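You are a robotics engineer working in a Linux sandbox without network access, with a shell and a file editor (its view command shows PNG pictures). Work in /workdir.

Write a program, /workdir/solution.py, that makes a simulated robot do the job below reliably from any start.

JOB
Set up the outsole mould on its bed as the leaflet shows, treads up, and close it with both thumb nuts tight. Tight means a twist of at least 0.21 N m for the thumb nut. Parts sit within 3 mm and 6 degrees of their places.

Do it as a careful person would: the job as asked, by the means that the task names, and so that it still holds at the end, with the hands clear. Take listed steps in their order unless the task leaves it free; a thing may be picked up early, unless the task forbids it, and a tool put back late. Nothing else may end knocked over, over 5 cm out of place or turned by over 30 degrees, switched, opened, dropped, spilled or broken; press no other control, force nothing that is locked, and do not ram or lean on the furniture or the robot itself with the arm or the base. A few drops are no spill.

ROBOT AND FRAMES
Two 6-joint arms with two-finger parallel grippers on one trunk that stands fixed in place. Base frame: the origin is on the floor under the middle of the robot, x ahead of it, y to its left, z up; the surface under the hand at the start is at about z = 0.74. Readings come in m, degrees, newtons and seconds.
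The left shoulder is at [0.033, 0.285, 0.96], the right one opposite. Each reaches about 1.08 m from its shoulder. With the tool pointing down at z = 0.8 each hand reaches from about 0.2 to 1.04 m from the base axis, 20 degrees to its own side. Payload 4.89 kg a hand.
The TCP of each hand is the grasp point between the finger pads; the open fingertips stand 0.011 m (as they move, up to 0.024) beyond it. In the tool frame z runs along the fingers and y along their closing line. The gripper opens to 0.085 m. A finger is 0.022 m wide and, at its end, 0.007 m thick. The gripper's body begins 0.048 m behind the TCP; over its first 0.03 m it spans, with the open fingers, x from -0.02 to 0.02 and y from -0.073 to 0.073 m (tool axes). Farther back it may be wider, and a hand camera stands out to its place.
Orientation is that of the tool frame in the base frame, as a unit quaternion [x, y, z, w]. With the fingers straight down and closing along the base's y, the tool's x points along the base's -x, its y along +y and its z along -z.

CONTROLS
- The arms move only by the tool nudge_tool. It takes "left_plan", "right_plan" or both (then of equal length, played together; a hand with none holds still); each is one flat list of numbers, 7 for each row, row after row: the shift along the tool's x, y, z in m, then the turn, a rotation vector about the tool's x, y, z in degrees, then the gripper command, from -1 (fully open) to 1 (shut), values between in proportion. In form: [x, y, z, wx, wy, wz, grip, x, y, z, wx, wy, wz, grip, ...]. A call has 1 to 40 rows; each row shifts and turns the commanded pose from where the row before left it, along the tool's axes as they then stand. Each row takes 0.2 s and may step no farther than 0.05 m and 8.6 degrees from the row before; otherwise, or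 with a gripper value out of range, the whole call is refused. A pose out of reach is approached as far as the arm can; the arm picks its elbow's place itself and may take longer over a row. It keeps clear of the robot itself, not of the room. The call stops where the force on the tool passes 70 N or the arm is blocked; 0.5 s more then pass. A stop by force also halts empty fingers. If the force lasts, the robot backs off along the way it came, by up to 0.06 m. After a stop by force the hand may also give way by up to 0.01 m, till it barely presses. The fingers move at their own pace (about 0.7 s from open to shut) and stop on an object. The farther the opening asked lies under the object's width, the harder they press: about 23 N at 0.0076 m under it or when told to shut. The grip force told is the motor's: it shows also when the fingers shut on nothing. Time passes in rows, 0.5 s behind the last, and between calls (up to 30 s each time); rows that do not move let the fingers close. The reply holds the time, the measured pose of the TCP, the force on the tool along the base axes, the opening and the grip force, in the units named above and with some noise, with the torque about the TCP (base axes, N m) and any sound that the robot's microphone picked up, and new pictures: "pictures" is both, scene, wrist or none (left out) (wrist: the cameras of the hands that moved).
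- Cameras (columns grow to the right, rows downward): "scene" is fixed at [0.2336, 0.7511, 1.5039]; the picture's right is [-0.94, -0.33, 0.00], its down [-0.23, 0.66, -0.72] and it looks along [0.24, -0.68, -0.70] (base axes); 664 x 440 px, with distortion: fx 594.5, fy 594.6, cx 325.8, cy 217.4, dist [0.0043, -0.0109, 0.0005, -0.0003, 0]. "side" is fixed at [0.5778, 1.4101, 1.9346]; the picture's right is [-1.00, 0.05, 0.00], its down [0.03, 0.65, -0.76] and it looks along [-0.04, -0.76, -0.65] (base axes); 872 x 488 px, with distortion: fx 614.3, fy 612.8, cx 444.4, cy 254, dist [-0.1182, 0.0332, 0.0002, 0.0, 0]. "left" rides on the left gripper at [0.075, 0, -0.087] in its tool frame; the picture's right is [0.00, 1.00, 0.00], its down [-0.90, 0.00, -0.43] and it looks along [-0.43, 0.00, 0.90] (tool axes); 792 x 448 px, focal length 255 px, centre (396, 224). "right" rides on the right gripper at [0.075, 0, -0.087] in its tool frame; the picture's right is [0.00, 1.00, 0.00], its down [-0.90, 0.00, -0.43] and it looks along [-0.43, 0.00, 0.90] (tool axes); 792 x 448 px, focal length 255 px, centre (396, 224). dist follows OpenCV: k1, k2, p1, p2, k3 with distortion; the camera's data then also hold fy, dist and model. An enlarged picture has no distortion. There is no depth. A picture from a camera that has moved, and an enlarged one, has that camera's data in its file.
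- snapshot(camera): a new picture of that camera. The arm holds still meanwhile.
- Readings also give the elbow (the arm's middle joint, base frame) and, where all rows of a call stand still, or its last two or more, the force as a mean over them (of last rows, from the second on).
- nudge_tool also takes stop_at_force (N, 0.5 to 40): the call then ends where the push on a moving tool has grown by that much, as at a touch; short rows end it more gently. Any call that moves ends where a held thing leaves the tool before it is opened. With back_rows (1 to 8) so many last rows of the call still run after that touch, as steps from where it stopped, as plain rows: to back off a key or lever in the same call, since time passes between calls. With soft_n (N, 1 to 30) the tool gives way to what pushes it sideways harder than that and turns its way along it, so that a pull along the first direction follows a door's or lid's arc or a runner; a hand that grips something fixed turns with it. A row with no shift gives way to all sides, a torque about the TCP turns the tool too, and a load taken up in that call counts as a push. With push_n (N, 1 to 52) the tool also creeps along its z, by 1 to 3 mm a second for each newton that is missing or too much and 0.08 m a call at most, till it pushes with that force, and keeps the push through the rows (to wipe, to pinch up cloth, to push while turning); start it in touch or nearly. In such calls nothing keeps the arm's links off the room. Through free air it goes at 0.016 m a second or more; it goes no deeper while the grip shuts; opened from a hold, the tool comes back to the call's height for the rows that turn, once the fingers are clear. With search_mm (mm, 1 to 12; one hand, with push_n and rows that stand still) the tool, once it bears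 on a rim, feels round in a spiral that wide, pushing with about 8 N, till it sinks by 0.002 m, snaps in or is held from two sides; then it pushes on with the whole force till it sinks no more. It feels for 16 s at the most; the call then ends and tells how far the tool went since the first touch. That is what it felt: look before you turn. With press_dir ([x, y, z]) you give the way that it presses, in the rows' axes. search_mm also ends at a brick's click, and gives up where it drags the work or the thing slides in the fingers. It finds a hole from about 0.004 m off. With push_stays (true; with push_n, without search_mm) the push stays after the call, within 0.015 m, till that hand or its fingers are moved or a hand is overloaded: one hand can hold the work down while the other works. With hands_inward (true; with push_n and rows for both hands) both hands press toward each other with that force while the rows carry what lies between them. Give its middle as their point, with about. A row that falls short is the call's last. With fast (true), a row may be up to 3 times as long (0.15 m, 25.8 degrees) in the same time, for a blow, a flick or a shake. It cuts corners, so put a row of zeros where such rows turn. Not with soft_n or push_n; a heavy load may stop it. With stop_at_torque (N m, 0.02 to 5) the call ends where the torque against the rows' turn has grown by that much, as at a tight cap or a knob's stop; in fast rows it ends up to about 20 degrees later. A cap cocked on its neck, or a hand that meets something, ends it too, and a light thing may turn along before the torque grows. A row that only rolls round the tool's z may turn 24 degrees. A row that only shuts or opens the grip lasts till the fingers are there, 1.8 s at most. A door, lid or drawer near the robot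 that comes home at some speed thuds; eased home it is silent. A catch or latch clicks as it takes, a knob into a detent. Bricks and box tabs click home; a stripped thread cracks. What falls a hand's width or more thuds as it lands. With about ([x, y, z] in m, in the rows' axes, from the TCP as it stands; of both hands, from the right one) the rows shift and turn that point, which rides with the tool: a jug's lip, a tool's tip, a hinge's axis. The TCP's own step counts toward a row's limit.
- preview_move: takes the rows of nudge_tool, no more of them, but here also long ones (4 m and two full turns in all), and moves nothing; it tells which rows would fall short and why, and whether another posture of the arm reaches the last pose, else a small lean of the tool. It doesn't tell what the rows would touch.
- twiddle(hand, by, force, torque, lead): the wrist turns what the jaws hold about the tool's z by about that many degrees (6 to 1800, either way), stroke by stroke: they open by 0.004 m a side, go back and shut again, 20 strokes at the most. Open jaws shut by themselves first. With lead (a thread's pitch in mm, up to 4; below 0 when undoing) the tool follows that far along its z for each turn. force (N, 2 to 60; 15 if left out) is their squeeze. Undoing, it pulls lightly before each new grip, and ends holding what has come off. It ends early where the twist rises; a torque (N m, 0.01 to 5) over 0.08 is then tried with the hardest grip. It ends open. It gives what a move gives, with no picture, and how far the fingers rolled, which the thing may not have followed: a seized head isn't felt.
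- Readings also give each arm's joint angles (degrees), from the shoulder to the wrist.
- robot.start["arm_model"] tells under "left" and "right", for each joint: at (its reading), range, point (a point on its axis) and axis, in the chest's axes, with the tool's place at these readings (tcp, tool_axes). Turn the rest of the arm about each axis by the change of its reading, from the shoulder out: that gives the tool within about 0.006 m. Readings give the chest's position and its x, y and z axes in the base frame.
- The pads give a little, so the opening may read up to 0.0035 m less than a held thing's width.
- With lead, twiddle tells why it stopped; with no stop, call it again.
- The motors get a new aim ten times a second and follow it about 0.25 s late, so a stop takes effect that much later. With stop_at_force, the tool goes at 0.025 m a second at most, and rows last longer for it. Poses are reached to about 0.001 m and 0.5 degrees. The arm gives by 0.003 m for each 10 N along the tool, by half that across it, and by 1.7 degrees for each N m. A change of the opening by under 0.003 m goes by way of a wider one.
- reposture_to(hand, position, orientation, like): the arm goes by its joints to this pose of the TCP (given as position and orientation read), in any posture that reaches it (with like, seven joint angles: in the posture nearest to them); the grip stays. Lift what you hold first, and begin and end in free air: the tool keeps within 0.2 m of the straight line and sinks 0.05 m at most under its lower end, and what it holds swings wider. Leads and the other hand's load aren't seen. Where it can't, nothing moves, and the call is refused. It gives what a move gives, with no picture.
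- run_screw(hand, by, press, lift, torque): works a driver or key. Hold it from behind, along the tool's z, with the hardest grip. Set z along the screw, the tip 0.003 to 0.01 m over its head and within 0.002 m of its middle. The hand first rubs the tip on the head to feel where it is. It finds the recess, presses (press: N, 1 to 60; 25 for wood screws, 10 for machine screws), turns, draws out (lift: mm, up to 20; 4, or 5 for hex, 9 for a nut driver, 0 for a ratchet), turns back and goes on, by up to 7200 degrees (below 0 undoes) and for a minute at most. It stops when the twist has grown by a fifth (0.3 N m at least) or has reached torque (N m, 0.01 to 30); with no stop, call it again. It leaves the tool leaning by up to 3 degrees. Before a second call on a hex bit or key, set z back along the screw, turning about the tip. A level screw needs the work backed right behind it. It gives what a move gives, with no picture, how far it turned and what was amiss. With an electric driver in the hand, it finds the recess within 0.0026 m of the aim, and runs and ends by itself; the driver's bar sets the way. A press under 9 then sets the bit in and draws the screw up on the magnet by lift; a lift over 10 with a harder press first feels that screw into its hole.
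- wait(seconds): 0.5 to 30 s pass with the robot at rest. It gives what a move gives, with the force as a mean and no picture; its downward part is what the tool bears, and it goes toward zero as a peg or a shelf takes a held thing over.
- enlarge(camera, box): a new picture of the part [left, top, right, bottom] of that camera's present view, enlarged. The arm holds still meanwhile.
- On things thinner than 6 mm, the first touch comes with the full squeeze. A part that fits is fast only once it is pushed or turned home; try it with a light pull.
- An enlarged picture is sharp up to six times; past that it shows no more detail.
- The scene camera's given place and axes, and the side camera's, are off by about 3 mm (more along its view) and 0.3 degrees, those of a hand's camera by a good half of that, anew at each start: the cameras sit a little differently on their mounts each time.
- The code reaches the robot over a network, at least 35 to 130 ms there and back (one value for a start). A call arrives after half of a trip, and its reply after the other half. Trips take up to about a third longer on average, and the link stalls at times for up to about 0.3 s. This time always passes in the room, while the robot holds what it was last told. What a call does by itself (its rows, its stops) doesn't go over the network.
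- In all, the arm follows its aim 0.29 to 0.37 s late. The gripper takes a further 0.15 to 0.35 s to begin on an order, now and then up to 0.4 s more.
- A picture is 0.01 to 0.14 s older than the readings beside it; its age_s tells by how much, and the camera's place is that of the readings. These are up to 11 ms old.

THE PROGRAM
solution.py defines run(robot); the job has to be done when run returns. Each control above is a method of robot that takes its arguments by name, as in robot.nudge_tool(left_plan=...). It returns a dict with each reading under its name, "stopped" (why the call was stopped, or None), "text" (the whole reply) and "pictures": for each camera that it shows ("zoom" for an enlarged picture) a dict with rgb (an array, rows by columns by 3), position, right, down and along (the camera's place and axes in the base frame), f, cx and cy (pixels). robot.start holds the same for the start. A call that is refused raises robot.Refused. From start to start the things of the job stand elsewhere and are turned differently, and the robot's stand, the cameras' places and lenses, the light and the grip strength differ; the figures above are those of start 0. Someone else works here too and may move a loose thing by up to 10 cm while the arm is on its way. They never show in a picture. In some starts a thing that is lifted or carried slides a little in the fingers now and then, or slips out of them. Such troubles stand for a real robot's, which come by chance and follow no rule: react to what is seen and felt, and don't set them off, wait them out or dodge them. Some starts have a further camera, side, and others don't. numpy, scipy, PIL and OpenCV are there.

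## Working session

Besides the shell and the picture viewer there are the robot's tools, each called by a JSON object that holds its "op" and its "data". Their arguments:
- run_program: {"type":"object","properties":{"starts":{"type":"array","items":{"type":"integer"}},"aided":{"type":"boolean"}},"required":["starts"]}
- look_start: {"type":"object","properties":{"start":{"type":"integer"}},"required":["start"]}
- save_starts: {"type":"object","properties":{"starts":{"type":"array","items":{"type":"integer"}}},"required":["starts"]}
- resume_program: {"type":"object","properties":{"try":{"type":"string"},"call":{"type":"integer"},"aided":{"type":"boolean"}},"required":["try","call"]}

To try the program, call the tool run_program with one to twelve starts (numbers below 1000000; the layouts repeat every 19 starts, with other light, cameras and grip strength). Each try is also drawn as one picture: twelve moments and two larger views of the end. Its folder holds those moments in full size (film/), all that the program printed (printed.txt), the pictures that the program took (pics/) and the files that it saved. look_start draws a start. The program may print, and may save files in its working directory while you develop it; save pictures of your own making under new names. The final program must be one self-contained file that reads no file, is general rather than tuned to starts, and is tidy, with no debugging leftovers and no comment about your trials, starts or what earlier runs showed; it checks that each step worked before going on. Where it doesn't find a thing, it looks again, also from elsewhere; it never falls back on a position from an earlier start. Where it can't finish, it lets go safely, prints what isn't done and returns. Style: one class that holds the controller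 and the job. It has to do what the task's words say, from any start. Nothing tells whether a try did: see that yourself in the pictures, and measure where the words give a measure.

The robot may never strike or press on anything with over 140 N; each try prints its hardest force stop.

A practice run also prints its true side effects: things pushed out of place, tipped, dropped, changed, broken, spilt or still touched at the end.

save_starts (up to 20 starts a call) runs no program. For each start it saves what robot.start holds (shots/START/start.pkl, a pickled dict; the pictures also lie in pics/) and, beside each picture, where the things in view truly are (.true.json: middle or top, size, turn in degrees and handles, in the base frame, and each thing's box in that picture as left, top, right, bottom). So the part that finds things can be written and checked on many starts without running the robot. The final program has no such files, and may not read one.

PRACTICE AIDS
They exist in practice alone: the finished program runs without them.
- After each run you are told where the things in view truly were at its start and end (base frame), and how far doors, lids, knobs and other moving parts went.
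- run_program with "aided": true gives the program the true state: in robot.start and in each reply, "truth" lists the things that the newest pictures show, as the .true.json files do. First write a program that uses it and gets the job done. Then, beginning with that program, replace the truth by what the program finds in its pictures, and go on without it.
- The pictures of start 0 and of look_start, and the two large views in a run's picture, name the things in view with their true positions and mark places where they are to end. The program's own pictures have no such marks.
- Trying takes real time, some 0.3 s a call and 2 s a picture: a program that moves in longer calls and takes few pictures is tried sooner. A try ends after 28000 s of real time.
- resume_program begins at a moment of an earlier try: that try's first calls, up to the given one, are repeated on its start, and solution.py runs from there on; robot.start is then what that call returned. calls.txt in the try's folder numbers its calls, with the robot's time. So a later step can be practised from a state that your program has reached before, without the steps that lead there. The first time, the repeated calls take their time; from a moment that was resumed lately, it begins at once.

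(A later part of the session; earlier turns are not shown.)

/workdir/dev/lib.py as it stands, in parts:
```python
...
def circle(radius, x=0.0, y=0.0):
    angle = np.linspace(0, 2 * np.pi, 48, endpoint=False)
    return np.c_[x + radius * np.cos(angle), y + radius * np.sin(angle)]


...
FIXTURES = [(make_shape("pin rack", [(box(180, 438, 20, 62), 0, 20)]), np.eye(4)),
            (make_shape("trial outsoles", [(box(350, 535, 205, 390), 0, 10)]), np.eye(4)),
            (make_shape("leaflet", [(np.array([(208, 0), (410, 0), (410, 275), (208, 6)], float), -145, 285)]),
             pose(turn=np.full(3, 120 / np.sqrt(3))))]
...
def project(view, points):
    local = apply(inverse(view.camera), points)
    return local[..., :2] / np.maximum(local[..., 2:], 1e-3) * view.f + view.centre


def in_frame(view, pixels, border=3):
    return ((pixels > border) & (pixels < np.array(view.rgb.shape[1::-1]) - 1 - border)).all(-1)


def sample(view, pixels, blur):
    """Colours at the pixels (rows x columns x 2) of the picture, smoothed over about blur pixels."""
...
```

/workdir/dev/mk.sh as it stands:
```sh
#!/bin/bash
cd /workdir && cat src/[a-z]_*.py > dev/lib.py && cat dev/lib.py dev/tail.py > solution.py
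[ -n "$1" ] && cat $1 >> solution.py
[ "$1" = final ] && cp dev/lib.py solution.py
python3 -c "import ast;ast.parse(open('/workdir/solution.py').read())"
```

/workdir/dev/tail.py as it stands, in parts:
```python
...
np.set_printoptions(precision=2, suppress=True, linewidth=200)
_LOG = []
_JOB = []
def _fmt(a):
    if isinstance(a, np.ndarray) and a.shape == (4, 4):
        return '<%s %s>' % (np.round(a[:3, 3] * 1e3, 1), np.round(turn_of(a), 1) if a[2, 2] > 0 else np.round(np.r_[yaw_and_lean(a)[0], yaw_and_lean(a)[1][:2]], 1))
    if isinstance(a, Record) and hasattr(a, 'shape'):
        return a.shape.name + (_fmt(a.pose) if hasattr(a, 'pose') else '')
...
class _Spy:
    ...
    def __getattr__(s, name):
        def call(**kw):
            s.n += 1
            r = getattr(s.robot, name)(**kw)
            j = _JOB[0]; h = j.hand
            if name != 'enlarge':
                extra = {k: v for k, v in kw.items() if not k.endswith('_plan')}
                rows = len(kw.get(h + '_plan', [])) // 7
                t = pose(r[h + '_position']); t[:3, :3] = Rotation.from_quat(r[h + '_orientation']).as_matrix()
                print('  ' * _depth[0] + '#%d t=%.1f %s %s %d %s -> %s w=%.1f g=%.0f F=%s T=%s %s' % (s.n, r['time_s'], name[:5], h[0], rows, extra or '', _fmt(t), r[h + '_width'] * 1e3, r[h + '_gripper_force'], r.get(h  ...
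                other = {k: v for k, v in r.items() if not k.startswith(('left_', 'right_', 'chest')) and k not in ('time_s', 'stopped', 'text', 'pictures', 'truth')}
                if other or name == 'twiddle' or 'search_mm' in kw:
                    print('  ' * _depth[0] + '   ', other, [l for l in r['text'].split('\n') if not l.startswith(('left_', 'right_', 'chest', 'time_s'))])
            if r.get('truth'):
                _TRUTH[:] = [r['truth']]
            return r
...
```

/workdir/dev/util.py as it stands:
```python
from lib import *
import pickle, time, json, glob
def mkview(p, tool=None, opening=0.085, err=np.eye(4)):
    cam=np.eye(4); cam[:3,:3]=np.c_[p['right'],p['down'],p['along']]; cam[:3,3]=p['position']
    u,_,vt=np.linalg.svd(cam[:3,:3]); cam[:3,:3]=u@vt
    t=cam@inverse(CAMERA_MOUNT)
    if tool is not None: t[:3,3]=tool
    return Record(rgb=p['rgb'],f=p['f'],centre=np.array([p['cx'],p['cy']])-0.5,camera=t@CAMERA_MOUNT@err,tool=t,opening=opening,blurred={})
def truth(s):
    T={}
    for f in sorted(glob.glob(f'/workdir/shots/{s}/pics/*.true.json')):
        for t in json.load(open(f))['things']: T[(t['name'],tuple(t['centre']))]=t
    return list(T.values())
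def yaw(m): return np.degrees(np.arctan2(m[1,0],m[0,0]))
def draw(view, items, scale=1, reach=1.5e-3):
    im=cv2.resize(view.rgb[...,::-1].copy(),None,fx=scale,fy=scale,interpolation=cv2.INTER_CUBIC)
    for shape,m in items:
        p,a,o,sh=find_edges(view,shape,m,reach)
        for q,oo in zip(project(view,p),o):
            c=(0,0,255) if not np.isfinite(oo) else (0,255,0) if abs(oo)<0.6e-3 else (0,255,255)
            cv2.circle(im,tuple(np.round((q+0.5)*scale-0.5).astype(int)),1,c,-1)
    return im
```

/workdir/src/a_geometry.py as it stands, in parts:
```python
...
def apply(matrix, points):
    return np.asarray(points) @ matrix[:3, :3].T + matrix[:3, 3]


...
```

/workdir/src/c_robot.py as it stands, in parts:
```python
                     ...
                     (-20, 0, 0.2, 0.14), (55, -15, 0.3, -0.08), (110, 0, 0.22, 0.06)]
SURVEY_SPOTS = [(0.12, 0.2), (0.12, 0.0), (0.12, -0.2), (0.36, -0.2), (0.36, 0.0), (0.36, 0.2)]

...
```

```bash
cd /workdir && python3 - <<'E'
s=open('dev/tail.py').read()
s=s.replace("_LOG = []\n","_LOG = []\n_say = print\n_file = open('log.txt', 'w')\ndef _note(*a):\n    _say(*a, file=_file, flush=True)\n")
head,rest=s.split("_JOB = []\n")
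rest=rest.replace("print(","_note(").replace("_note(_tb.format_exc())","_note(_tb.format_exc()); _say(_tb.format_exc()[-600:])")
rest=rest.replace("('left_', 'right_', 'chest')","('left', 'right', 'chest')").replace("('left_', 'right_', 'chest', 'time_s')","('left', 'right', 'chest', 'time_s')")
s=head+"def print(*a):\n    _say(*a); _note('SAID', *a)\n_JOB = []\n"+rest
open('dev/tail.py','w').write(s)
E
cat >> dev/util.py <<'E'
def load(run):
    d=pickle.load(open(glob.glob(f'/workdir/runs/{run}/log.pkl')[0],'rb'))
    V=[]
    for k,v in enumerate(d['views']):
        r=Record(**v,blurred={},number=k); r.rgb=cv2.imdecode(v['jpg'],1); V.append(r)
    return d,V
def sheet(ims,cols,name='/tmp/a.png',scale=1):
    ims=[cv2.resize(i,(int(792*scale),int(448*scale)),interpolation=cv2.INTER_AREA) for i in ims]
    while len(ims)%cols: ims.append(ims[0]*0)
    cv2.imwrite(name,np.vstack([np.hstack(ims[i:i+cols]) for i in range(0,len(ims),cols)]))
np.set_printoptions(precision=2,suppress=True,linewidth=200)
E
cd dev; python3 - <<'E'
from util import *
d,V=load('007_start17')
S=[v for v in V if 'survey' in v.by]
print([round(v.f) for v in S], S[0].rgb.shape)
sheet([v.rgb[...,::-1] for v in S[:6]],2)
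E
ls -la --time-style=full-iso ../runs/007_start*/log.pkl
```

```text
[536, 530, 529, 533, 531, 534, 533, 529, 536, 533, 536, 534] (448, 792, 3)
-rw-r--r-- 1 agent agent  9846701 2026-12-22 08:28:08.668877204 +0000 ../runs/007_start1/log.pkl
-rw-r--r-- 1 agent agent 11353104 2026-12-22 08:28:14.712446110 +0000 ../runs/007_start10/log.pkl
-rw-r--r-- 1 agent agent 10768579 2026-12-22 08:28:17.584058221 +0000 ../runs/007_start17/log.pkl
-rw-r--r-- 1 agent agent 11238263 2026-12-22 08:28:13.801448463 +0000 ../runs/007_start5/log.pkl
```

View /tmp/a.png

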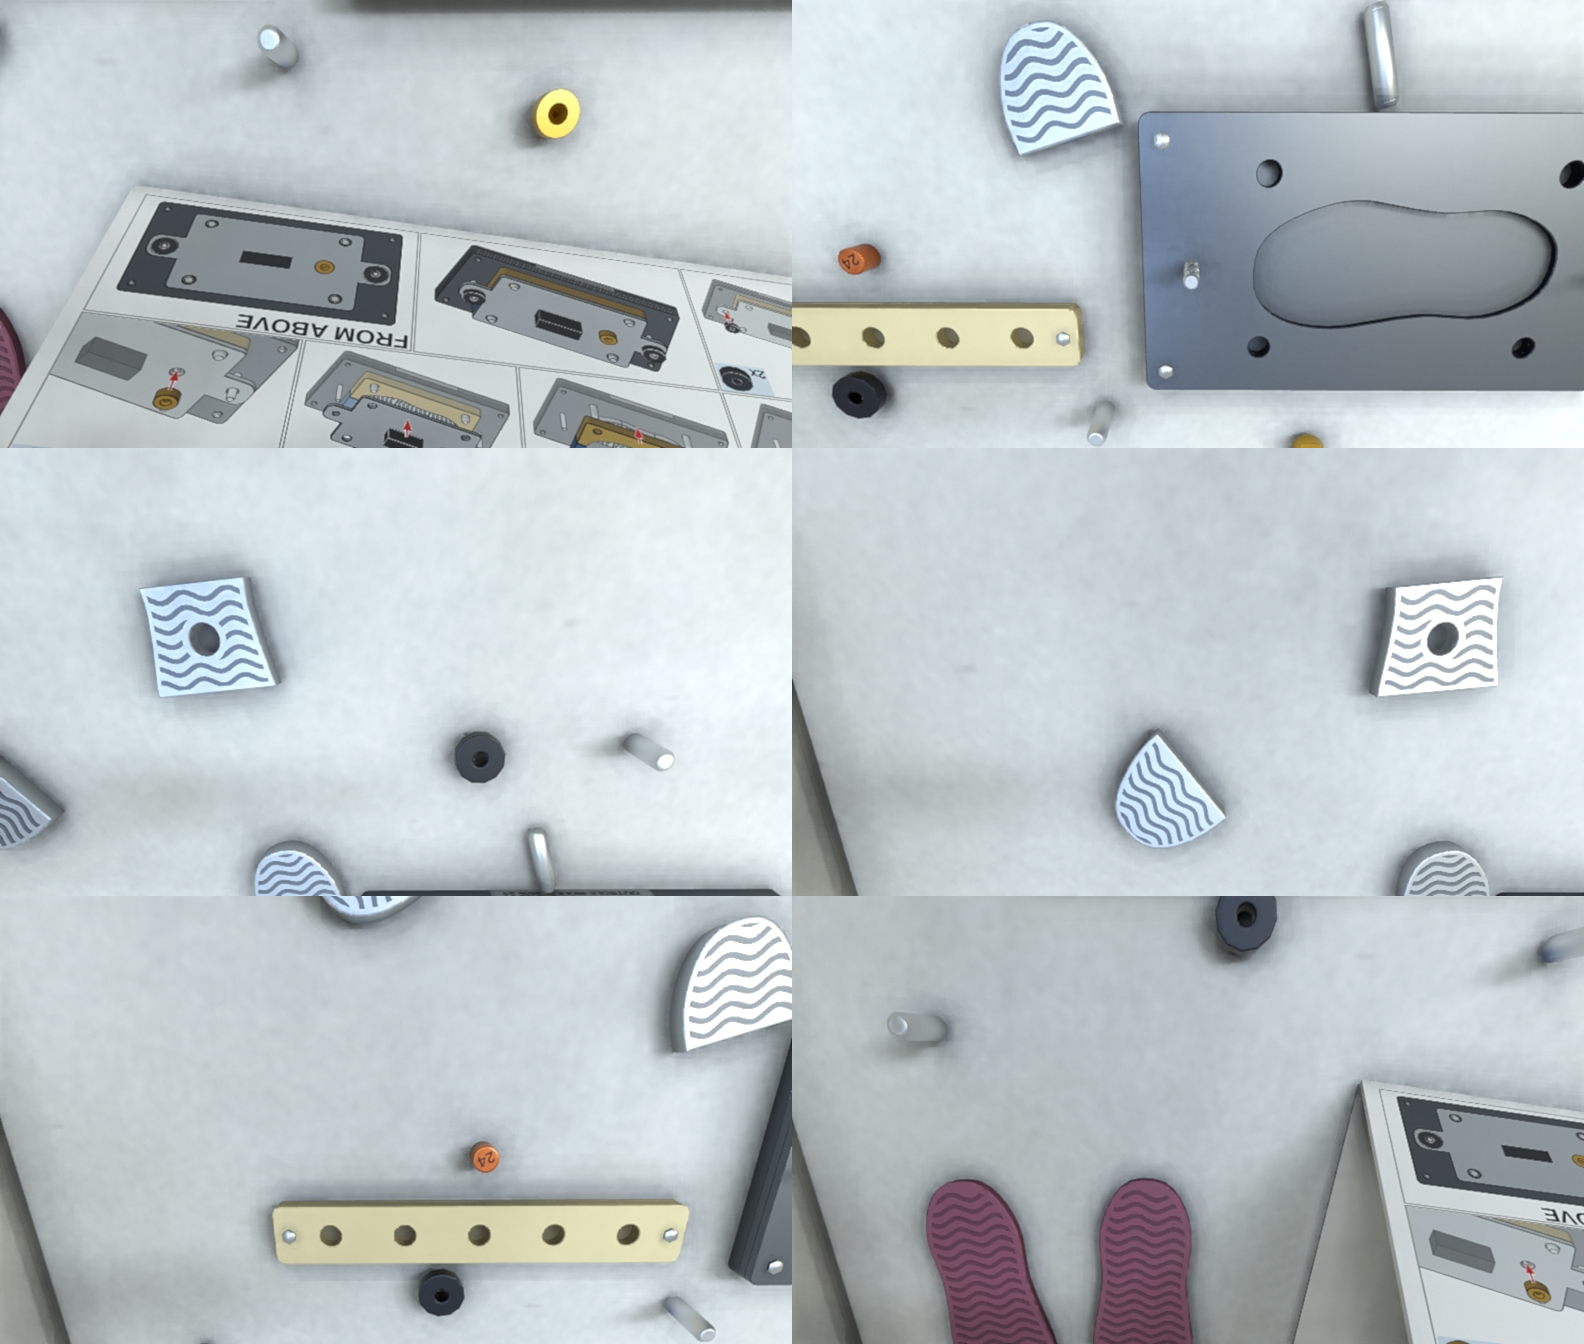

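```bash
cd /workdir && python3 - <<'E'
s=open('src/c_robot.py').read()
s=s.replace("SURVEY_SPOTS = [(0.12, 0.2), (0.12, 0.0), (0.12, -0.2), (0.36, -0.2), (0.36, 0.0), (0.36, 0.2)]",
"SURVEY_SPOTS = [(0.12, y) for y in (0.22, 0.07, -0.08, -0.23)] + [(0.36, y) for y in (-0.23, -0.08, 0.07, 0.22)]")
open('src/c_robot.py','w').write(s)
E
dev/mk.sh
```

```text
(no output)
```

{"op": "run_program", "data": {"starts": [0,2,3,4,6,7,8,9,11,12,13,14]}}

```text
start 0: the program ran to its end; ended at 105 s after 66 calls; force stops 0; side effects: none; picture: runs/008_start0/film.png
truly, at the start (base frame, m): heel tread insert middle [0.383, -0.089, 0.748], turned -128.0 degrees; arch tread insert middle [0.529, -0.299, 0.748], turned -95.0 degrees; toe tread insert middle [0.374, -0.45, 0.748], turned -14.0 degrees; size button middle [0.719, -0.097, 0.75], turned 171.0 degrees; guide pin middle [0.484, -0.039, 0.763], turned 42.0 degrees; guide pin middle [0.665, -0.321, 0.763], turned 28.0 degrees; guide pin middle [0.68, -0.379, 0.763], turned 44.0 degrees; guide pin middle [0.734, -0.25, 0.763], turned -146.0 degrees; side ring middle [0.352, 0.132, 0.75], turned 139.0 degrees; side ring middle [0.59, 0.26, 0.75], turned -120.0 degrees; mould lid middle [0.789, 0.319, 0.757], turned 103.0 degrees; sprue bush middle [0.418, -0.199, 0.749], turned 7.0 degrees; thumb nut middle [0.682, -0.191, 0.748], turned -12.0 degrees; thumb nut middle [0.448, -0.265, 0.748], turned 47.0 degrees; trial outsole middle [0.866, -0.389, 0.744], turned -4.0 degrees; leaflet middle [0.879, -0.07, 0.873], turned -90.0 degrees
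truly, at the end (base frame, m): heel tread insert middle [0.383, -0.089, 0.748], turned -128.0 degrees; arch tread insert middle [0.529, -0.299, 0.748], turned -95.0 degrees; toe tread insert middle [0.374, -0.45, 0.748], turned -14.0 degrees; size button middle [0.719, -0.097, 0.75], turned 171.0 degrees; guide pin middle [0.484, -0.039, 0.763], turned 42.0 degrees; guide pin middle [0.665, -0.321, 0.763], turned 28.0 degrees; guide pin middle [0.68, -0.379, 0.763], turned 44.0 degrees; guide pin middle [0.734, -0.25, 0.763], turned -146.0 degrees; side ring middle [0.352, 0.132, 0.75], turned 139.0 degrees; side ring middle [0.59, 0.26, 0.75], turned -120.0 degrees; mould lid middle [0.789, 0.319, 0.757], turned 103.0 degrees; sprue bush middle [0.418, -0.199, 0.749], turned 7.0 degrees; thumb nut middle [0.682, -0.191, 0.748], turned -12.0 degrees; thumb nut middle [0.448, -0.265, 0.748], turned 47.0 degrees; heel pod middle [0.495, 0.58, 0.747], turned -90.0 degrees; light module middle [0.565, 0.565, 0.747], turned -82.0 degrees

start 2: the program ran to its end; ended at 113 s after 66 calls; force stops 0; side effects: none; picture: runs/008_start2/film.png
truly, at the start (base frame, m): heel tread insert middle [0.755, -0.278, 0.748], turned -148.0 degrees; arch tread insert middle [0.746, -0.452, 0.748], turned -103.0 degrees; toe tread insert middle [0.518, -0.415, 0.748], turned 153.0 degrees; size button middle [0.612, -0.308, 0.75], turned -113.0 degrees; guide pin middle [0.527, -0.135, 0.763], turned -7.0 degrees; guide pin middle [0.487, -0.009, 0.763], turned -175.0 degrees; guide pin middle [0.524, 0.05, 0.763], turned -49.0 degrees; guide pin middle [0.502, -0.196, 0.763], turned -165.0 degrees; side ring middle [0.407, 0.287, 0.75], turned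 -98.0 degrees; side ring middle [0.761, 0.198, 0.75], turned -91.0 degrees; mould lid middle [0.908, 0.353, 0.757], turned 76.0 degrees; sprue bush middle [0.754, -0.17, 0.749], turned 76.0 degrees; thumb nut middle [0.543, -0.334, 0.748], turned -7.0 degrees; thumb nut middle [0.405, -0.091, 0.748], turned -39.0 degrees; trial outsole middle [0.916, -0.389, 0.744], turned -4.0 degrees
truly, at the end (base frame, m): heel tread insert middle [0.755, -0.278, 0.748], turned -148.0 degrees; arch tread insert middle [0.746, -0.452, 0.748], turned -103.0 degrees; toe tread insert middle [0.518, -0.415, 0.748], turned 153.0 degrees; size button middle [0.612, -0.308, 0.75], turned -113.0 degrees; guide pin middle [0.527, -0.135, 0.763], turned -7.0 degrees; guide pin middle [0.487, -0.009, 0.763], turned -175.0 degrees; guide pin middle [0.524, 0.05, 0.763], turned -49.0 degrees; guide pin middle [0.502, -0.196, 0.763], turned -165.0 degrees; side ring middle [0.407, 0.287, 0.75], turned -98.0 degrees; side ring middle [0.761, 0.198, 0.75], turned -91.0 degrees; mould lid middle [0.908, 0.353, 0.757], turned 76.0 degrees; sprue bush middle [0.754, -0.17, 0.749], turned 76.0 degrees; thumb nut middle [0.543, -0.334, 0.748], turned -7.0 degrees; thumb nut middle [0.405, -0.091, 0.748], turned -39.0 degrees; heel pod middle [0.545, 0.58, 0.747], turned -90.0 degrees; heel pod middle [0.55, 0.64, 0.747], turned -90.0 degrees

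start 3: the program ran to its end; ended at 114 s after 66 calls; force stops 0; side effects: none; picture: runs/008_start3/film.png
truly, at the start (base frame, m): heel tread insert middle [0.775, 0.038, 0.748], turned -109.0 degrees; arch tread insert middle [0.538, -0.219, 0.748], turned 9.0 degrees; toe tread insert middle [0.743, -0.303, 0.748], turned 45.0 degrees; size button middle [0.614, -0.231, 0.75], turned -83.0 degrees; guide pin middle [0.799, -0.422, 0.763], turned 157.0 degrees; guide pin middle [0.733, -0.131, 0.763], turned -120.0 degrees; guide pin middle [0.697, -0.474, 0.763], turned 17.0 degrees; guide pin middle [0.767, -0.234, 0.763], turned -70.0 degrees; side ring middle [0.457, 0.195, 0.75], turned 144.0 degrees; side ring middle [0.697, 0.279, 0.75], turned -103.0 degrees; mould lid middle [0.839, 0.324, 0.757], turned -90.0 degrees; sprue bush middle [0.509, -0.148, 0.749], turned -67.0 degrees; thumb nut middle [0.44, -0.058, 0.748], turned -61.0 degrees; thumb nut middle [0.504, -0.5, 0.748], turned 97.0 degrees
truly, at the end (base frame, m): heel tread insert middle [0.775, 0.038, 0.748], turned -109.0 degrees; arch tread insert middle [0.538, -0.219, 0.748], turned 9.0 degrees; toe tread insert middle [0.743, -0.303, 0.748], turned 45.0 degrees; size button middle [0.614, -0.231, 0.75], turned -83.0 degrees; guide pin middle [0.799, -0.422, 0.763], turned 157.0 degrees; guide pin middle [0.733, -0.131, 0.763], turned -120.0 degrees; guide pin middle [0.697, -0.474, 0.763], turned 17.0 degrees; guide pin middle [0.767, -0.234, 0.763], turned -70.0 degrees; side ring middle [0.457, 0.195, 0.75], turned 144.0 degrees; side ring middle [0.697, 0.279, 0.75], turned -103.0 degrees; mould lid middle [0.839, 0.324, 0.757], turned -90.0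 degrees; sprue bush middle [0.509, -0.148, 0.749], turned -67.0 degrees; thumb nut middle [0.44, -0.058, 0.748], turned -61.0 degrees; thumb nut middle [0.504, -0.5, 0.748], turned 97.0 degrees; heel pod middle [0.545, 0.58, 0.747], turned -90.0 degrees; heel pod middle [0.55, 0.64, 0.747], turned -90.0 degrees

start 4: the program ran to its end; ended at 103 s after 60 calls; force stops 0; side effects: none; picture: runs/008_start4/film.png
truly, at the start (base frame, m): heel tread insert middle [0.615, -0.045, 0.748], turned 104.0 degrees; arch tread insert middle [0.543, -0.288, 0.748], turned 11.0 degrees; toe tread insert middle [0.729, -0.378, 0.748], turned -120.0 degrees; size button middle [0.871, -0.041, 0.75], turned 5.0 degrees; guide pin middle [0.876, -0.335, 0.763], turned -14.0 degrees; guide pin middle [0.895, -0.133, 0.763], turned 39.0 degrees; guide pin middle [0.668, -0.273, 0.763], turned 164.0 degrees; guide pin middle [0.859, -0.48, 0.763], turned 83.0 degrees; side ring middle [0.588, 0.264, 0.75], turned -156.0 degrees; side ring middle [0.796, 0.306, 0.75], turned -99.0 degrees; mould lid middle [1.016, 0.357, 0.757], turned 38.0 degrees; sprue bush middle [0.613, -0.258, 0.749], turned -66.0 degrees; thumb nut middle [0.627, -0.404, 0.748], turned 162.0 degrees; thumb nut middle [0.702, -0.499, 0.748], turned 138.0 degrees
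truly, at the end (base frame, m): heel tread insert middle [0.615, -0.045, 0.748], turned 104.0 degrees; arch tread insert middle [0.543, -0.288, 0.748], turned 11.0 degrees; toe tread insert middle [0.729, -0.378, 0.748], turned -120.0 degrees; size button middle [0.871, -0.041, 0.75], turned 5.0 degrees; guide pin middle [0.876, -0.335, 0.763], turned -14.0 degrees; guide pin middle [0.895, -0.133, 0.763], turned 39.0 degrees; guide pin middle [0.668, -0.273, 0.763], turned 164.0 degrees; guide pin middle [0.859, -0.48, 0.763], turned 83.0 degrees; side ring middle [0.588, 0.264, 0.75], turned -156.0 degrees; side ring middle [0.796, 0.306, 0.75], turned -99.0 degrees; mould lid middle [1.016, 0.357, 0.757], turned 38.0 degrees; sprue bush middle [0.613, -0.258, 0.749], turned -66.0 degrees; thumb nut middle [0.627, -0.404, 0.748], turned 162.0 degrees; thumb nut middle [0.702, -0.499, 0.748], turned 138.0 degrees

start 6: the program ran to its end; ended at 112 s after 66 calls; force stops 0; side effects: none; picture: runs/008_start6/film.png
truly, at the start (base frame, m): heel tread insert middle [0.822, -0.475, 0.748], turned 84.0 degrees; arch tread insert middle [0.508, -0.23, 0.748], turned -88.0 degrees; toe tread insert middle [0.526, -0.127, 0.748], turned 134.0 degrees; size button middle [0.672, -0.21, 0.75], turned -97.0 degrees; guide pin middle [0.769, -0.039, 0.763], turned 7.0 degrees; guide pin middle [0.846, -0.125, 0.763], turned -42.0 degrees; guide pin middle [0.769, -0.009, 0.763], turned 9.0 degrees; guide pin middle [0.587, -0.304, 0.763], turned 145.0 degrees; side ring middle [0.5, 0.247, 0.75], turned -80.0 degrees; side ring middle [0.695, 0.317, 0.75], turned -108.0 degrees; mould lid middle [0.896, 0.323, 0.757], turned -110.0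 degrees; sprue bush middle [0.782, -0.177, 0.749], turned -49.0 degrees; thumb nut middle [0.761, 0.107, 0.748], turned -178.0 degrees; thumb nut middle [0.637, -0.335, 0.748], turned 124.0 degrees; light module middle [0.665, 0.565, 0.747], turned -82.0 degrees; arch support middle [0.745, 0.555, 0.747], turned -97.0 degrees
truly, at the end (base frame, m): heel tread insert middle [0.822, -0.475, 0.748], turned 84.0 degrees; arch tread insert middle [0.508, -0.23, 0.748], turned -88.0 degrees; toe tread insert middle [0.526, -0.127, 0.748], turned 134.0 degrees; size button middle [0.672, -0.21, 0.75], turned -97.0 degrees; guide pin middle [0.769, -0.039, 0.763], turned 7.0 degrees; guide pin middle [0.846, -0.125, 0.763], turned -42.0 degrees; guide pin middle [0.769, -0.009, 0.763], turned 9.0 degrees; guide pin middle [0.587, -0.304, 0.763], turned 145.0 degrees; side ring middle [0.5, 0.247, 0.75], turned -80.0 degrees; side ring middle [0.695, 0.317, 0.75], turned -108.0 degrees; mould lid middle [0.896, 0.323, 0.757], turned -110.0 degrees; sprue bush middle [0.782, -0.177, 0.749], turned -49.0 degrees; thumb nut middle [0.761, 0.107, 0.748], turned -178.0 degrees; thumb nut middle [0.637, -0.335, 0.748], turned 124.0 degrees; heel pod middle [0.595, 0.58, 0.747], turned -90.0 degrees; heel pod middle [0.6, 0.64, 0.747], turned -90.0 degrees

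start 7: the program ran to its end; ended at 101 s after 58 calls; force stops 0; side effects: none; picture: runs/008_start7/film.png
truly, at the start (base frame, m): heel tread insert middle [0.583, 0.072, 0.748], turned -15.0 degrees; arch tread insert middle [0.731, -0.277, 0.748], turned 73.0 degrees; toe tread insert middle [0.659, -0.037, 0.748], turned -47.0 degrees; size button middle [0.631, -0.423, 0.75], turned -122.0 degrees; guide pin middle [0.588, -0.272, 0.763], turned -44.0 degrees; guide pin middle [0.869, -0.022, 0.763], turned -78.0 degrees; guide pin middle [0.661, -0.156, 0.763], turned 109.0 degrees; guide pin middle [0.883, -0.29, 0.763], turned 129.0 degrees; side ring middle [0.532, 0.363, 0.75], turned -102.0 degrees; side ring middle [0.699, 0.227, 0.75], turned -117.0 degrees; mould lid middle [1.001, 0.378, 0.757], turned 130.0 degrees; sprue bush middle [0.934, -0.161, 0.749], turned 16.0 degrees; thumb nut middle [0.601, -0.159, 0.748], turned 64.0 degrees; thumb nut middle [0.888, -0.354, 0.748], turned -126.0 degrees
truly, at the end (base frame, m): heel tread insert middle [0.583, 0.072, 0.748], turned -15.0 degrees; arch tread insert middle [0.731, -0.277, 0.748], turned 73.0 degrees; toe tread insert middle [0.659, -0.037, 0.748], turned -47.0 degrees; size button middle [0.631, -0.423, 0.75], turned -122.0 degrees; guide pin middle [0.588, -0.272, 0.763], turned -44.0 degrees; guide pin middle [0.869, -0.022, 0.763], turned -78.0 degrees; guide pin middle [0.661, -0.156, 0.763], turned 109.0 degrees; guide pin middle [0.883, -0.29, 0.763], turned 129.0 degrees; side ring middle [0.532, 0.363, 0.75], turned -102.0 degrees; side ring middle [0.699, 0.227, 0.75], turned -117.0 degrees; mould lid middle [1.001, 0.378, 0.757], turned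 130.0 degrees; sprue bush middle [0.934, -0.161, 0.749], turned 16.0 degrees; thumb nut middle [0.601, -0.159, 0.748], turned 64.0 degrees; thumb nut middle [0.888, -0.354, 0.748], turned -126.0 degrees

start 8: the program ran to its end; ended at 105 s after 66 calls; force stops 0; side effects: none; picture: runs/008_start8/film.png
truly, at the start (base frame, m): heel tread insert middle [0.416, -0.462, 0.748], turned 31.0 degrees; arch tread insert middle [0.703, -0.098, 0.748], turned 140.0 degrees; toe tread insert middle [0.644, -0.507, 0.748], turned 72.0 degrees; size button middle [0.469, -0.194, 0.75], turned -131.0 degrees; guide pin middle [0.463, -0.244, 0.763], turned -159.0 degrees; guide pin middle [0.445, 0.023, 0.763], turned -105.0 degrees; guide pin middle [0.56, -0.188, 0.763], turned -137.0 degrees; guide pin middle [0.561, -0.248, 0.763], turned 20.0 degrees; side ring middle [0.445, 0.181, 0.75], turned 2.0 degrees; side ring middle [0.658, 0.376, 0.75], turned -92.0 degrees; mould lid middle [0.807, 0.359, 0.757], turned 106.0 degrees; sprue bush middle [0.343, -0.071, 0.749], turned 54.0 degrees; thumb nut middle [0.415, -0.031, 0.748], turned -19.0 degrees; thumb nut middle [0.69, -0.278, 0.748], turned 90.0 degrees; leaflet middle [0.879, -0.08, 0.873], turned -89.0 degrees
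truly, at the end (base frame, m): heel tread insert middle [0.416, -0.462, 0.748], turned 31.0 degrees; arch tread insert middle [0.703, -0.098, 0.748], turned 140.0 degrees; toe tread insert middle [0.644, -0.507, 0.748], turned 72.0 degrees; size button middle [0.469, -0.194, 0.75], turned -131.0 degrees; guide pin middle [0.463, -0.244, 0.763], turned -159.0 degrees; guide pin middle [0.445, 0.023, 0.763], turned -105.0 degrees; guide pin middle [0.56, -0.188, 0.763], turned -137.0 degrees; guide pin middle [0.561, -0.248, 0.763], turned 20.0 degrees; side ring middle [0.445, 0.181, 0.75], turned 2.0 degrees; side ring middle [0.658, 0.376, 0.75], turned -92.0 degrees; mould lid middle [0.807, 0.359, 0.757], turned 106.0 degrees; sprue bush middle [0.343, -0.071, 0.749], turned 54.0 degrees; thumb nut middle [0.415, -0.031, 0.748], turned -19.0 degrees; thumb nut middle [0.69, -0.278, 0.748], turned 90.0 degrees; heel pod middle [0.495, 0.58, 0.747], turned -90.0 degrees; light module middle [0.565, 0.565, 0.747], turned -82.0 degrees

start 9: the program ran to its end; ended at 106 s after 66 calls; force stops 0; side effects: none; picture: runs/008_start9/film.png
truly, at the start (base frame, m): heel tread insert middle [0.472, -0.145, 0.748], turned -55.0 degrees; arch tread insert middle [0.633, -0.25, 0.748], turned -62.0 degrees; toe tread insert middle [0.466, -0.305, 0.748], turned -119.0 degrees; size button middle [0.587, -0.357, 0.75], turned -121.0 degrees; guide pin middle [0.795, -0.075, 0.763], turned 52.0 degrees; guide pin middle [0.824, -0.162, 0.763], turned -147.0 degrees; guide pin middle [0.853, -0.37, 0.763], turned -18.0 degrees; guide pin middle [0.778, -0.208, 0.763], turned -120.0 degrees; side ring middle [0.576, 0.412, 0.75], turned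 -38.0 degrees; side ring middle [0.755, 0.314, 0.75], turned 77.0 degrees; mould lid middle [0.956, 0.31, 0.757], turned 112.0 degrees; sprue bush middle [0.558, -0.23, 0.749], turned 151.0 degrees; thumb nut middle [0.66, -0.481, 0.748], turned 87.0 degrees; thumb nut middle [0.771, -0.321, 0.748], turned 88.0 degrees
truly, at the end (base frame, m): heel tread insert middle [0.472, -0.145, 0.748], turned -55.0 degrees; arch tread insert middle [0.633, -0.25, 0.748], turned -62.0 degrees; toe tread insert middle [0.466, -0.305, 0.748], turned -119.0 degrees; size button middle [0.587, -0.357, 0.75], turned -121.0 degrees; guide pin middle [0.795, -0.075, 0.763], turned 52.0 degrees; guide pin middle [0.824, -0.162, 0.763], turned -147.0 degrees; guide pin middle [0.853, -0.37, 0.763], turned -18.0 degrees; guide pin middle [0.778, -0.208, 0.763], turned -120.0 degrees; side ring middle [0.576, 0.412, 0.75], turned -38.0 degrees; side ring middle [0.755, 0.314, 0.75], turned 77.0 degrees; mould lid middle [0.956, 0.31, 0.757], turned 112.0 degrees; sprue bush middle [0.558, -0.23, 0.749], turned 151.0 degrees; thumb nut middle [0.66, -0.481, 0.748], turned 87.0 degrees; thumb nut middle [0.771, -0.321, 0.748], turned 88.0 degrees; heel pod middle [0.595, 0.58, 0.747], turned -90.0 degrees; heel pod middle [0.6, 0.64, 0.747], turned -90.0 degrees

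start 11: the program ran to its end; ended at 106 s after 66 calls; force stops 0; side effects: none; picture: runs/008_start11/film.png
truly, at the start (base frame, m): heel tread insert middle [0.477, -0.285, 0.748], turned 69.0 degrees; arch tread insert middle [0.48, -0.452, 0.748], turned -57.0 degrees; toe tread insert middle [0.358, -0.394, 0.748], turned -57.0 degrees; size button middle [0.4, -0.259, 0.75], turned 180.0 degrees; guide pin middle [0.369, -0.1, 0.763], turned -142.0 degrees; guide pin middle [0.539, -0.273, 0.763], turned -147.0 degrees; guide pin middle [0.711, -0.327, 0.763], turned -120.0 degrees; guide pin middle [0.644, -0.31, 0.763], turned -156.0 degrees; side ring middle [0.492, 0.318, 0.75], turned -91.0 degrees; side ring middle [0.625, 0.252, 0.75], turned -89.0 degrees; mould lid middle [0.825, 0.258, 0.757], turned -14.0 degrees; sprue bush middle [0.41, -0.059, 0.749], turned 93.0 degrees; thumb nut middle [0.692, -0.059, 0.748], turned -118.0 degrees; thumb nut middle [0.562, -0.171, 0.748], turned 71.0 degrees; leaflet middle [0.865, -0.06, 0.873], turned -90.0 degrees
truly, at the end (base frame, m): heel tread insert middle [0.477, -0.285, 0.748], turned 69.0 degrees; arch tread insert middle [0.48, -0.452, 0.748], turned -57.0 degrees; toe tread insert middle [0.358, -0.394, 0.748], turned -57.0 degrees; size button middle [0.4, -0.259, 0.75], turned 180.0 degrees; guide pin middle [0.369, -0.1, 0.763], turned -142.0 degrees; guide pin middle [0.539, -0.273, 0.763], turned -147.0 degrees; guide pin middle [0.711, -0.327, 0.763], turned -120.0 degrees; guide pin middle [0.644, -0.31, 0.763], turned -156.0 degrees; side ring middle [0.492, 0.318, 0.75], turned -91.0 degrees; side ring middle [0.625, 0.252, 0.75], turned -89.0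 degrees; mould lid middle [0.825, 0.258, 0.757], turned -14.0 degrees; sprue bush middle [0.41, -0.059, 0.749], turned 93.0 degrees; thumb nut middle [0.692, -0.059, 0.748], turned -118.0 degrees; thumb nut middle [0.562, -0.171, 0.748], turned 71.0 degrees; heel pod middle [0.495, 0.58, 0.747], turned -90.0 degrees; light module middle [0.565, 0.565, 0.747], turned -82.0 degrees

start 12: the program ran to its end; ended at 106 s after 66 calls; force stops 0; side effects: none; picture: runs/008_start12/film.png
truly, at the start (base frame, m): heel tread insert middle [0.75, -0.489, 0.748], turned 52.0 degrees; arch tread insert middle [0.469, -0.099, 0.748], turned -173.0 degrees; toe tread insert middle [0.788, -0.058, 0.748], turned 0.0 degrees; size button middle [0.432, -0.381, 0.75], turned -3.0 degrees; guide pin middle [0.643, -0.19, 0.763], turned 155.0 degrees; guide pin middle [0.817, -0.362, 0.763], turned -6.0 degrees; guide pin middle [0.604, -0.16, 0.763], turned 129.0 degrees; guide pin middle [0.529, -0.193, 0.763], turned -120.0 degrees; side ring middle [0.453, 0.267, 0.75], turned 84.0 degrees; side ring middle [0.59, 0.287, 0.75], turned 106.0 degrees; mould lid middle [0.891, 0.298, 0.757], turned 163.0 degrees; sprue bush middle [0.775, -0.172, 0.749], turned 141.0 degrees; thumb nut middle [0.772, 0.124, 0.748], turned -15.0 degrees; thumb nut middle [0.632, -0.379, 0.748], turned -166.0 degrees
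truly, at the end (base frame, m): heel tread insert middle [0.75, -0.489, 0.748], turned 52.0 degrees; arch tread insert middle [0.469, -0.099, 0.748], turned -173.0 degrees; toe tread insert middle [0.788, -0.058, 0.748], turned 0.0 degrees; size button middle [0.432, -0.381, 0.75], turned -3.0 degrees; guide pin middle [0.643, -0.19, 0.763], turned 155.0 degrees; guide pin middle [0.817, -0.362, 0.763], turned -6.0 degrees; guide pin middle [0.604, -0.16, 0.763], turned 129.0 degrees; guide pin middle [0.529, -0.193, 0.763], turned -120.0 degrees; side ring middle [0.453, 0.267, 0.75], turned 84.0 degrees; side ring middle [0.59, 0.287, 0.75], turned 106.0 degrees; mould lid middle [0.891, 0.298, 0.757], turned 163.0 degrees; sprue bush middle [0.775, -0.172, 0.749], turned 141.0 degrees; thumb nut middle [0.772, 0.124, 0.748], turned -15.0 degrees; thumb nut middle [0.632, -0.379, 0.748], turned -166.0 degrees; heel pod middle [0.595, 0.58, 0.747], turned -90.0 degrees; heel pod middle [0.6, 0.64, 0.747], turned -90.0 degrees

start 13: the program ran to its end; ended at 110 s after 66 calls; force stops 0; side effects: none; picture: runs/008_start13/film.png
truly, at the start (base frame, m): heel tread insert middle [0.72, -0.138, 0.748], turned -96.0 degrees; arch tread insert middle [0.462, -0.452, 0.748], turned 31.0 degrees; toe tread insert middle [0.579, -0.519, 0.748], turned 122.0 degrees; size button middle [0.334, -0.113, 0.75], turned -178.0 degrees; guide pin middle [0.687, -0.363, 0.763], turned 29.0 degrees; guide pin middle [0.404, -0.124, 0.763], turned 130.0 degrees; guide pin middle [0.334, -0.192, 0.763], turned -170.0 degrees; guide pin middle [0.457, -0.165, 0.763], turned 136.0 degrees; side ring middle [0.399, 0.196, 0.75], turned 41.0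 degrees; side ring middle [0.773, 0.432, 0.75], turned 176.0 degrees; mould lid middle [0.773, 0.226, 0.757], turned -179.0 degrees; sprue bush middle [0.511, -0.333, 0.749], turned 161.0 degrees; thumb nut middle [0.662, -0.496, 0.748], turned -90.0 degrees; thumb nut middle [0.464, -0.071, 0.748], turned 22.0 degrees; trial outsole middle [0.866, -0.389, 0.744], turned -4.0 degrees; trial outsole middle [0.866, -0.489, 0.744], turned 5.0 degrees
truly, at the end (base frame, m): heel tread insert middle [0.72, -0.138, 0.748], turned -96.0 degrees; arch tread insert middle [0.462, -0.452, 0.748], turned 31.0 degrees; toe tread insert middle [0.579, -0.519, 0.748], turned 122.0 degrees; size button middle [0.334, -0.113, 0.75], turned -178.0 degrees; guide pin middle [0.687, -0.363, 0.763], turned 29.0 degrees; guide pin middle [0.404, -0.124, 0.763], turned 130.0 degrees; guide pin middle [0.334, -0.192, 0.763], turned -170.0 degrees; guide pin middle [0.457, -0.165, 0.763], turned 136.0 degrees; side ring middle [0.399, 0.196, 0.75], turned 41.0 degrees; side ring middle [0.773, 0.432, 0.75], turned 176.0 degrees; mould lid middle [0.773, 0.226, 0.757], turned -179.0 degrees; sprue bush middle [0.511, -0.333, 0.749], turned 161.0 degrees; thumb nut middle [0.662, -0.496, 0.748], turned -90.0 degrees; thumb nut middle [0.464, -0.071, 0.748], turned 22.0 degrees; heel pod middle [0.495, 0.58, 0.747], turned -90.0 degrees; light module middle [0.565, 0.565, 0.747], turned -82.0 degrees

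start 14: the program ran to its end; ended at 106 s after 66 calls; force stops 0; side effects: none; picture: runs/008_start14/film.png
truly, at the start (base frame, m): heel tread insert middle [0.465, -0.105, 0.748], turned -105.0 degrees; arch tread insert middle [0.512, -0.371, 0.748], turned 125.0 degrees; toe tread insert middle [0.447, -0.492, 0.748], turned -171.0 degrees; size button middle [0.747, -0.125, 0.75], turned 13.0 degrees; guide pin middle [0.686, -0.203, 0.763], turned 91.0 degrees; guide pin middle [0.726, -0.386, 0.763], turned -15.0 degrees; guide pin middle [0.766, -0.429, 0.763], turned 14.0 degrees; guide pin middle [0.464, -0.173, 0.763], turned 60.0 degrees; side ring middle [0.462, 0.258, 0.75], turned 82.0 degrees; side ring middle [0.661, 0.256, 0.75], turned -84.0 degrees; mould lid middle [0.845, 0.322, 0.757], turned -122.0 degrees; sprue bush middle [0.644, -0.547, 0.749], turned 144.0 degrees; thumb nut middle [0.518, -0.256, 0.748], turned -77.0 degrees; thumb nut middle [0.605, -0.225, 0.748], turned 116.0 degrees
truly, at the end (base frame, m): heel tread insert middle [0.465, -0.105, 0.748], turned -105.0 degrees; arch tread insert middle [0.512, -0.371, 0.748], turned 125.0 degrees; toe tread insert middle [0.447, -0.492, 0.748], turned -171.0 degrees; size button middle [0.747, -0.125, 0.75], turned 13.0 degrees; guide pin middle [0.686, -0.203, 0.763], turned 91.0 degrees; guide pin middle [0.726, -0.386, 0.763], turned -15.0 degrees; guide pin middle [0.766, -0.429, 0.763], turned 14.0 degrees; guide pin middle [0.464, -0.173, 0.763], turned 60.0 degrees; side ring middle [0.462, 0.258, 0.75], turned 82.0 degrees; side ring middle [0.661, 0.256, 0.75], turned -84.0 degrees; mould lid middle [0.845, 0.322, 0.757], turned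 -122.0 degrees; sprue bush middle [0.644, -0.547, 0.749], turned 144.0 degrees; thumb nut middle [0.518, -0.256, 0.748], turned -77.0 degrees; thumb nut middle [0.605, -0.225, 0.748], turned 116.0 degrees; heel pod middle [0.545, 0.53, 0.747], turned -90.0 degrees; heel pod middle [0.55, 0.59, 0.747], turned -90.0 degrees
```

```bash
cd /workdir/dev && cat > t5.py <<'E'
from util import *
runs=['007_start%d'%s for s in (1,5,10,17)]+['008_start%d'%s for s in (0,2,3,4,6,7,8,9,11,12,13,14)]
ims=[]
for r in runs:
    d,V=load(r); S=[v for v in V if 'survey' in v.by]
    print(r,d['bed'][:3,3]*1e3,round(yaw(d['bed']),2),len(V)-len(S))
    c=0.003
    X,Y=np.meshgrid(np.arange(-0.6,0.66,c/1.0),np.arange(0.45,-0.4,-c))
    G=apply(d['bed'],np.dstack([X,Y,0*X+0.003]))
    best=np.zeros(X.shape); out=np.zeros(X.shape+(3,))
    for v in S:
        px=project(v,G); w=in_frame(v,px)/np.linalg.norm(G-v.camera[:3,3],axis=2)
        col=sample(v,px,1.5); m=w>best; out[m]=col[m]; best=np.maximum(best,w)
    im=out[...,::-1].astype(np.uint8).copy()
    for sh,m in FIXTURES:
        for p in apply(m,sh.hull):
            if p[2]<0.012: cv2.circle(im,(int((p[0]+0.6)/c),int((0.45-p[1])/c)),0,(0,0,255),-1)
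    cv2.putText(im,r,(4,14),0,0.5,(0,255,0))
    ims.append(im)
cv2.imwrite('/tmp/a.png',np.vstack([np.hstack(ims[i:i+4]) for i in range(0,16,4)]))
E
python3 t5.py
```

```text
007_start1 [769.64  -0.16 739.27] -89.92 13
007_start5 [620.14 -49.74 739.23] -90.01 15
007_start10 [619.96  -0.33 739.09] -89.97 15
007_start17 [569.9  -49.84 738.78] -90.06 15
008_start0 [570.13   0.59 739.08] -89.99 15
008_start2 [619.87   0.41 739.15] -89.98 15
008_start3 [620.03  -0.1  739.06] -90.01 15
008_start4 [770.02  -0.26 739.29] -90.0 12
008_start6 [670.15   0.37 739.07] -89.98 15
008_start7 [769.9   -0.35 739.17] -90.03 11
008_start8 [570.18   0.3  739.29] -89.99 15
008_start9 [670.14   0.39 739.25] -89.95 15
008_start11 [570.08   0.42 739.41] -90.01 15
008_start12 [670.2    0.35 738.97] -89.99 15
008_start13 [569.97   0.51 739.29] -90.01 15
008_start14 [619.97 -49.61 739.46] -89.94 15
```

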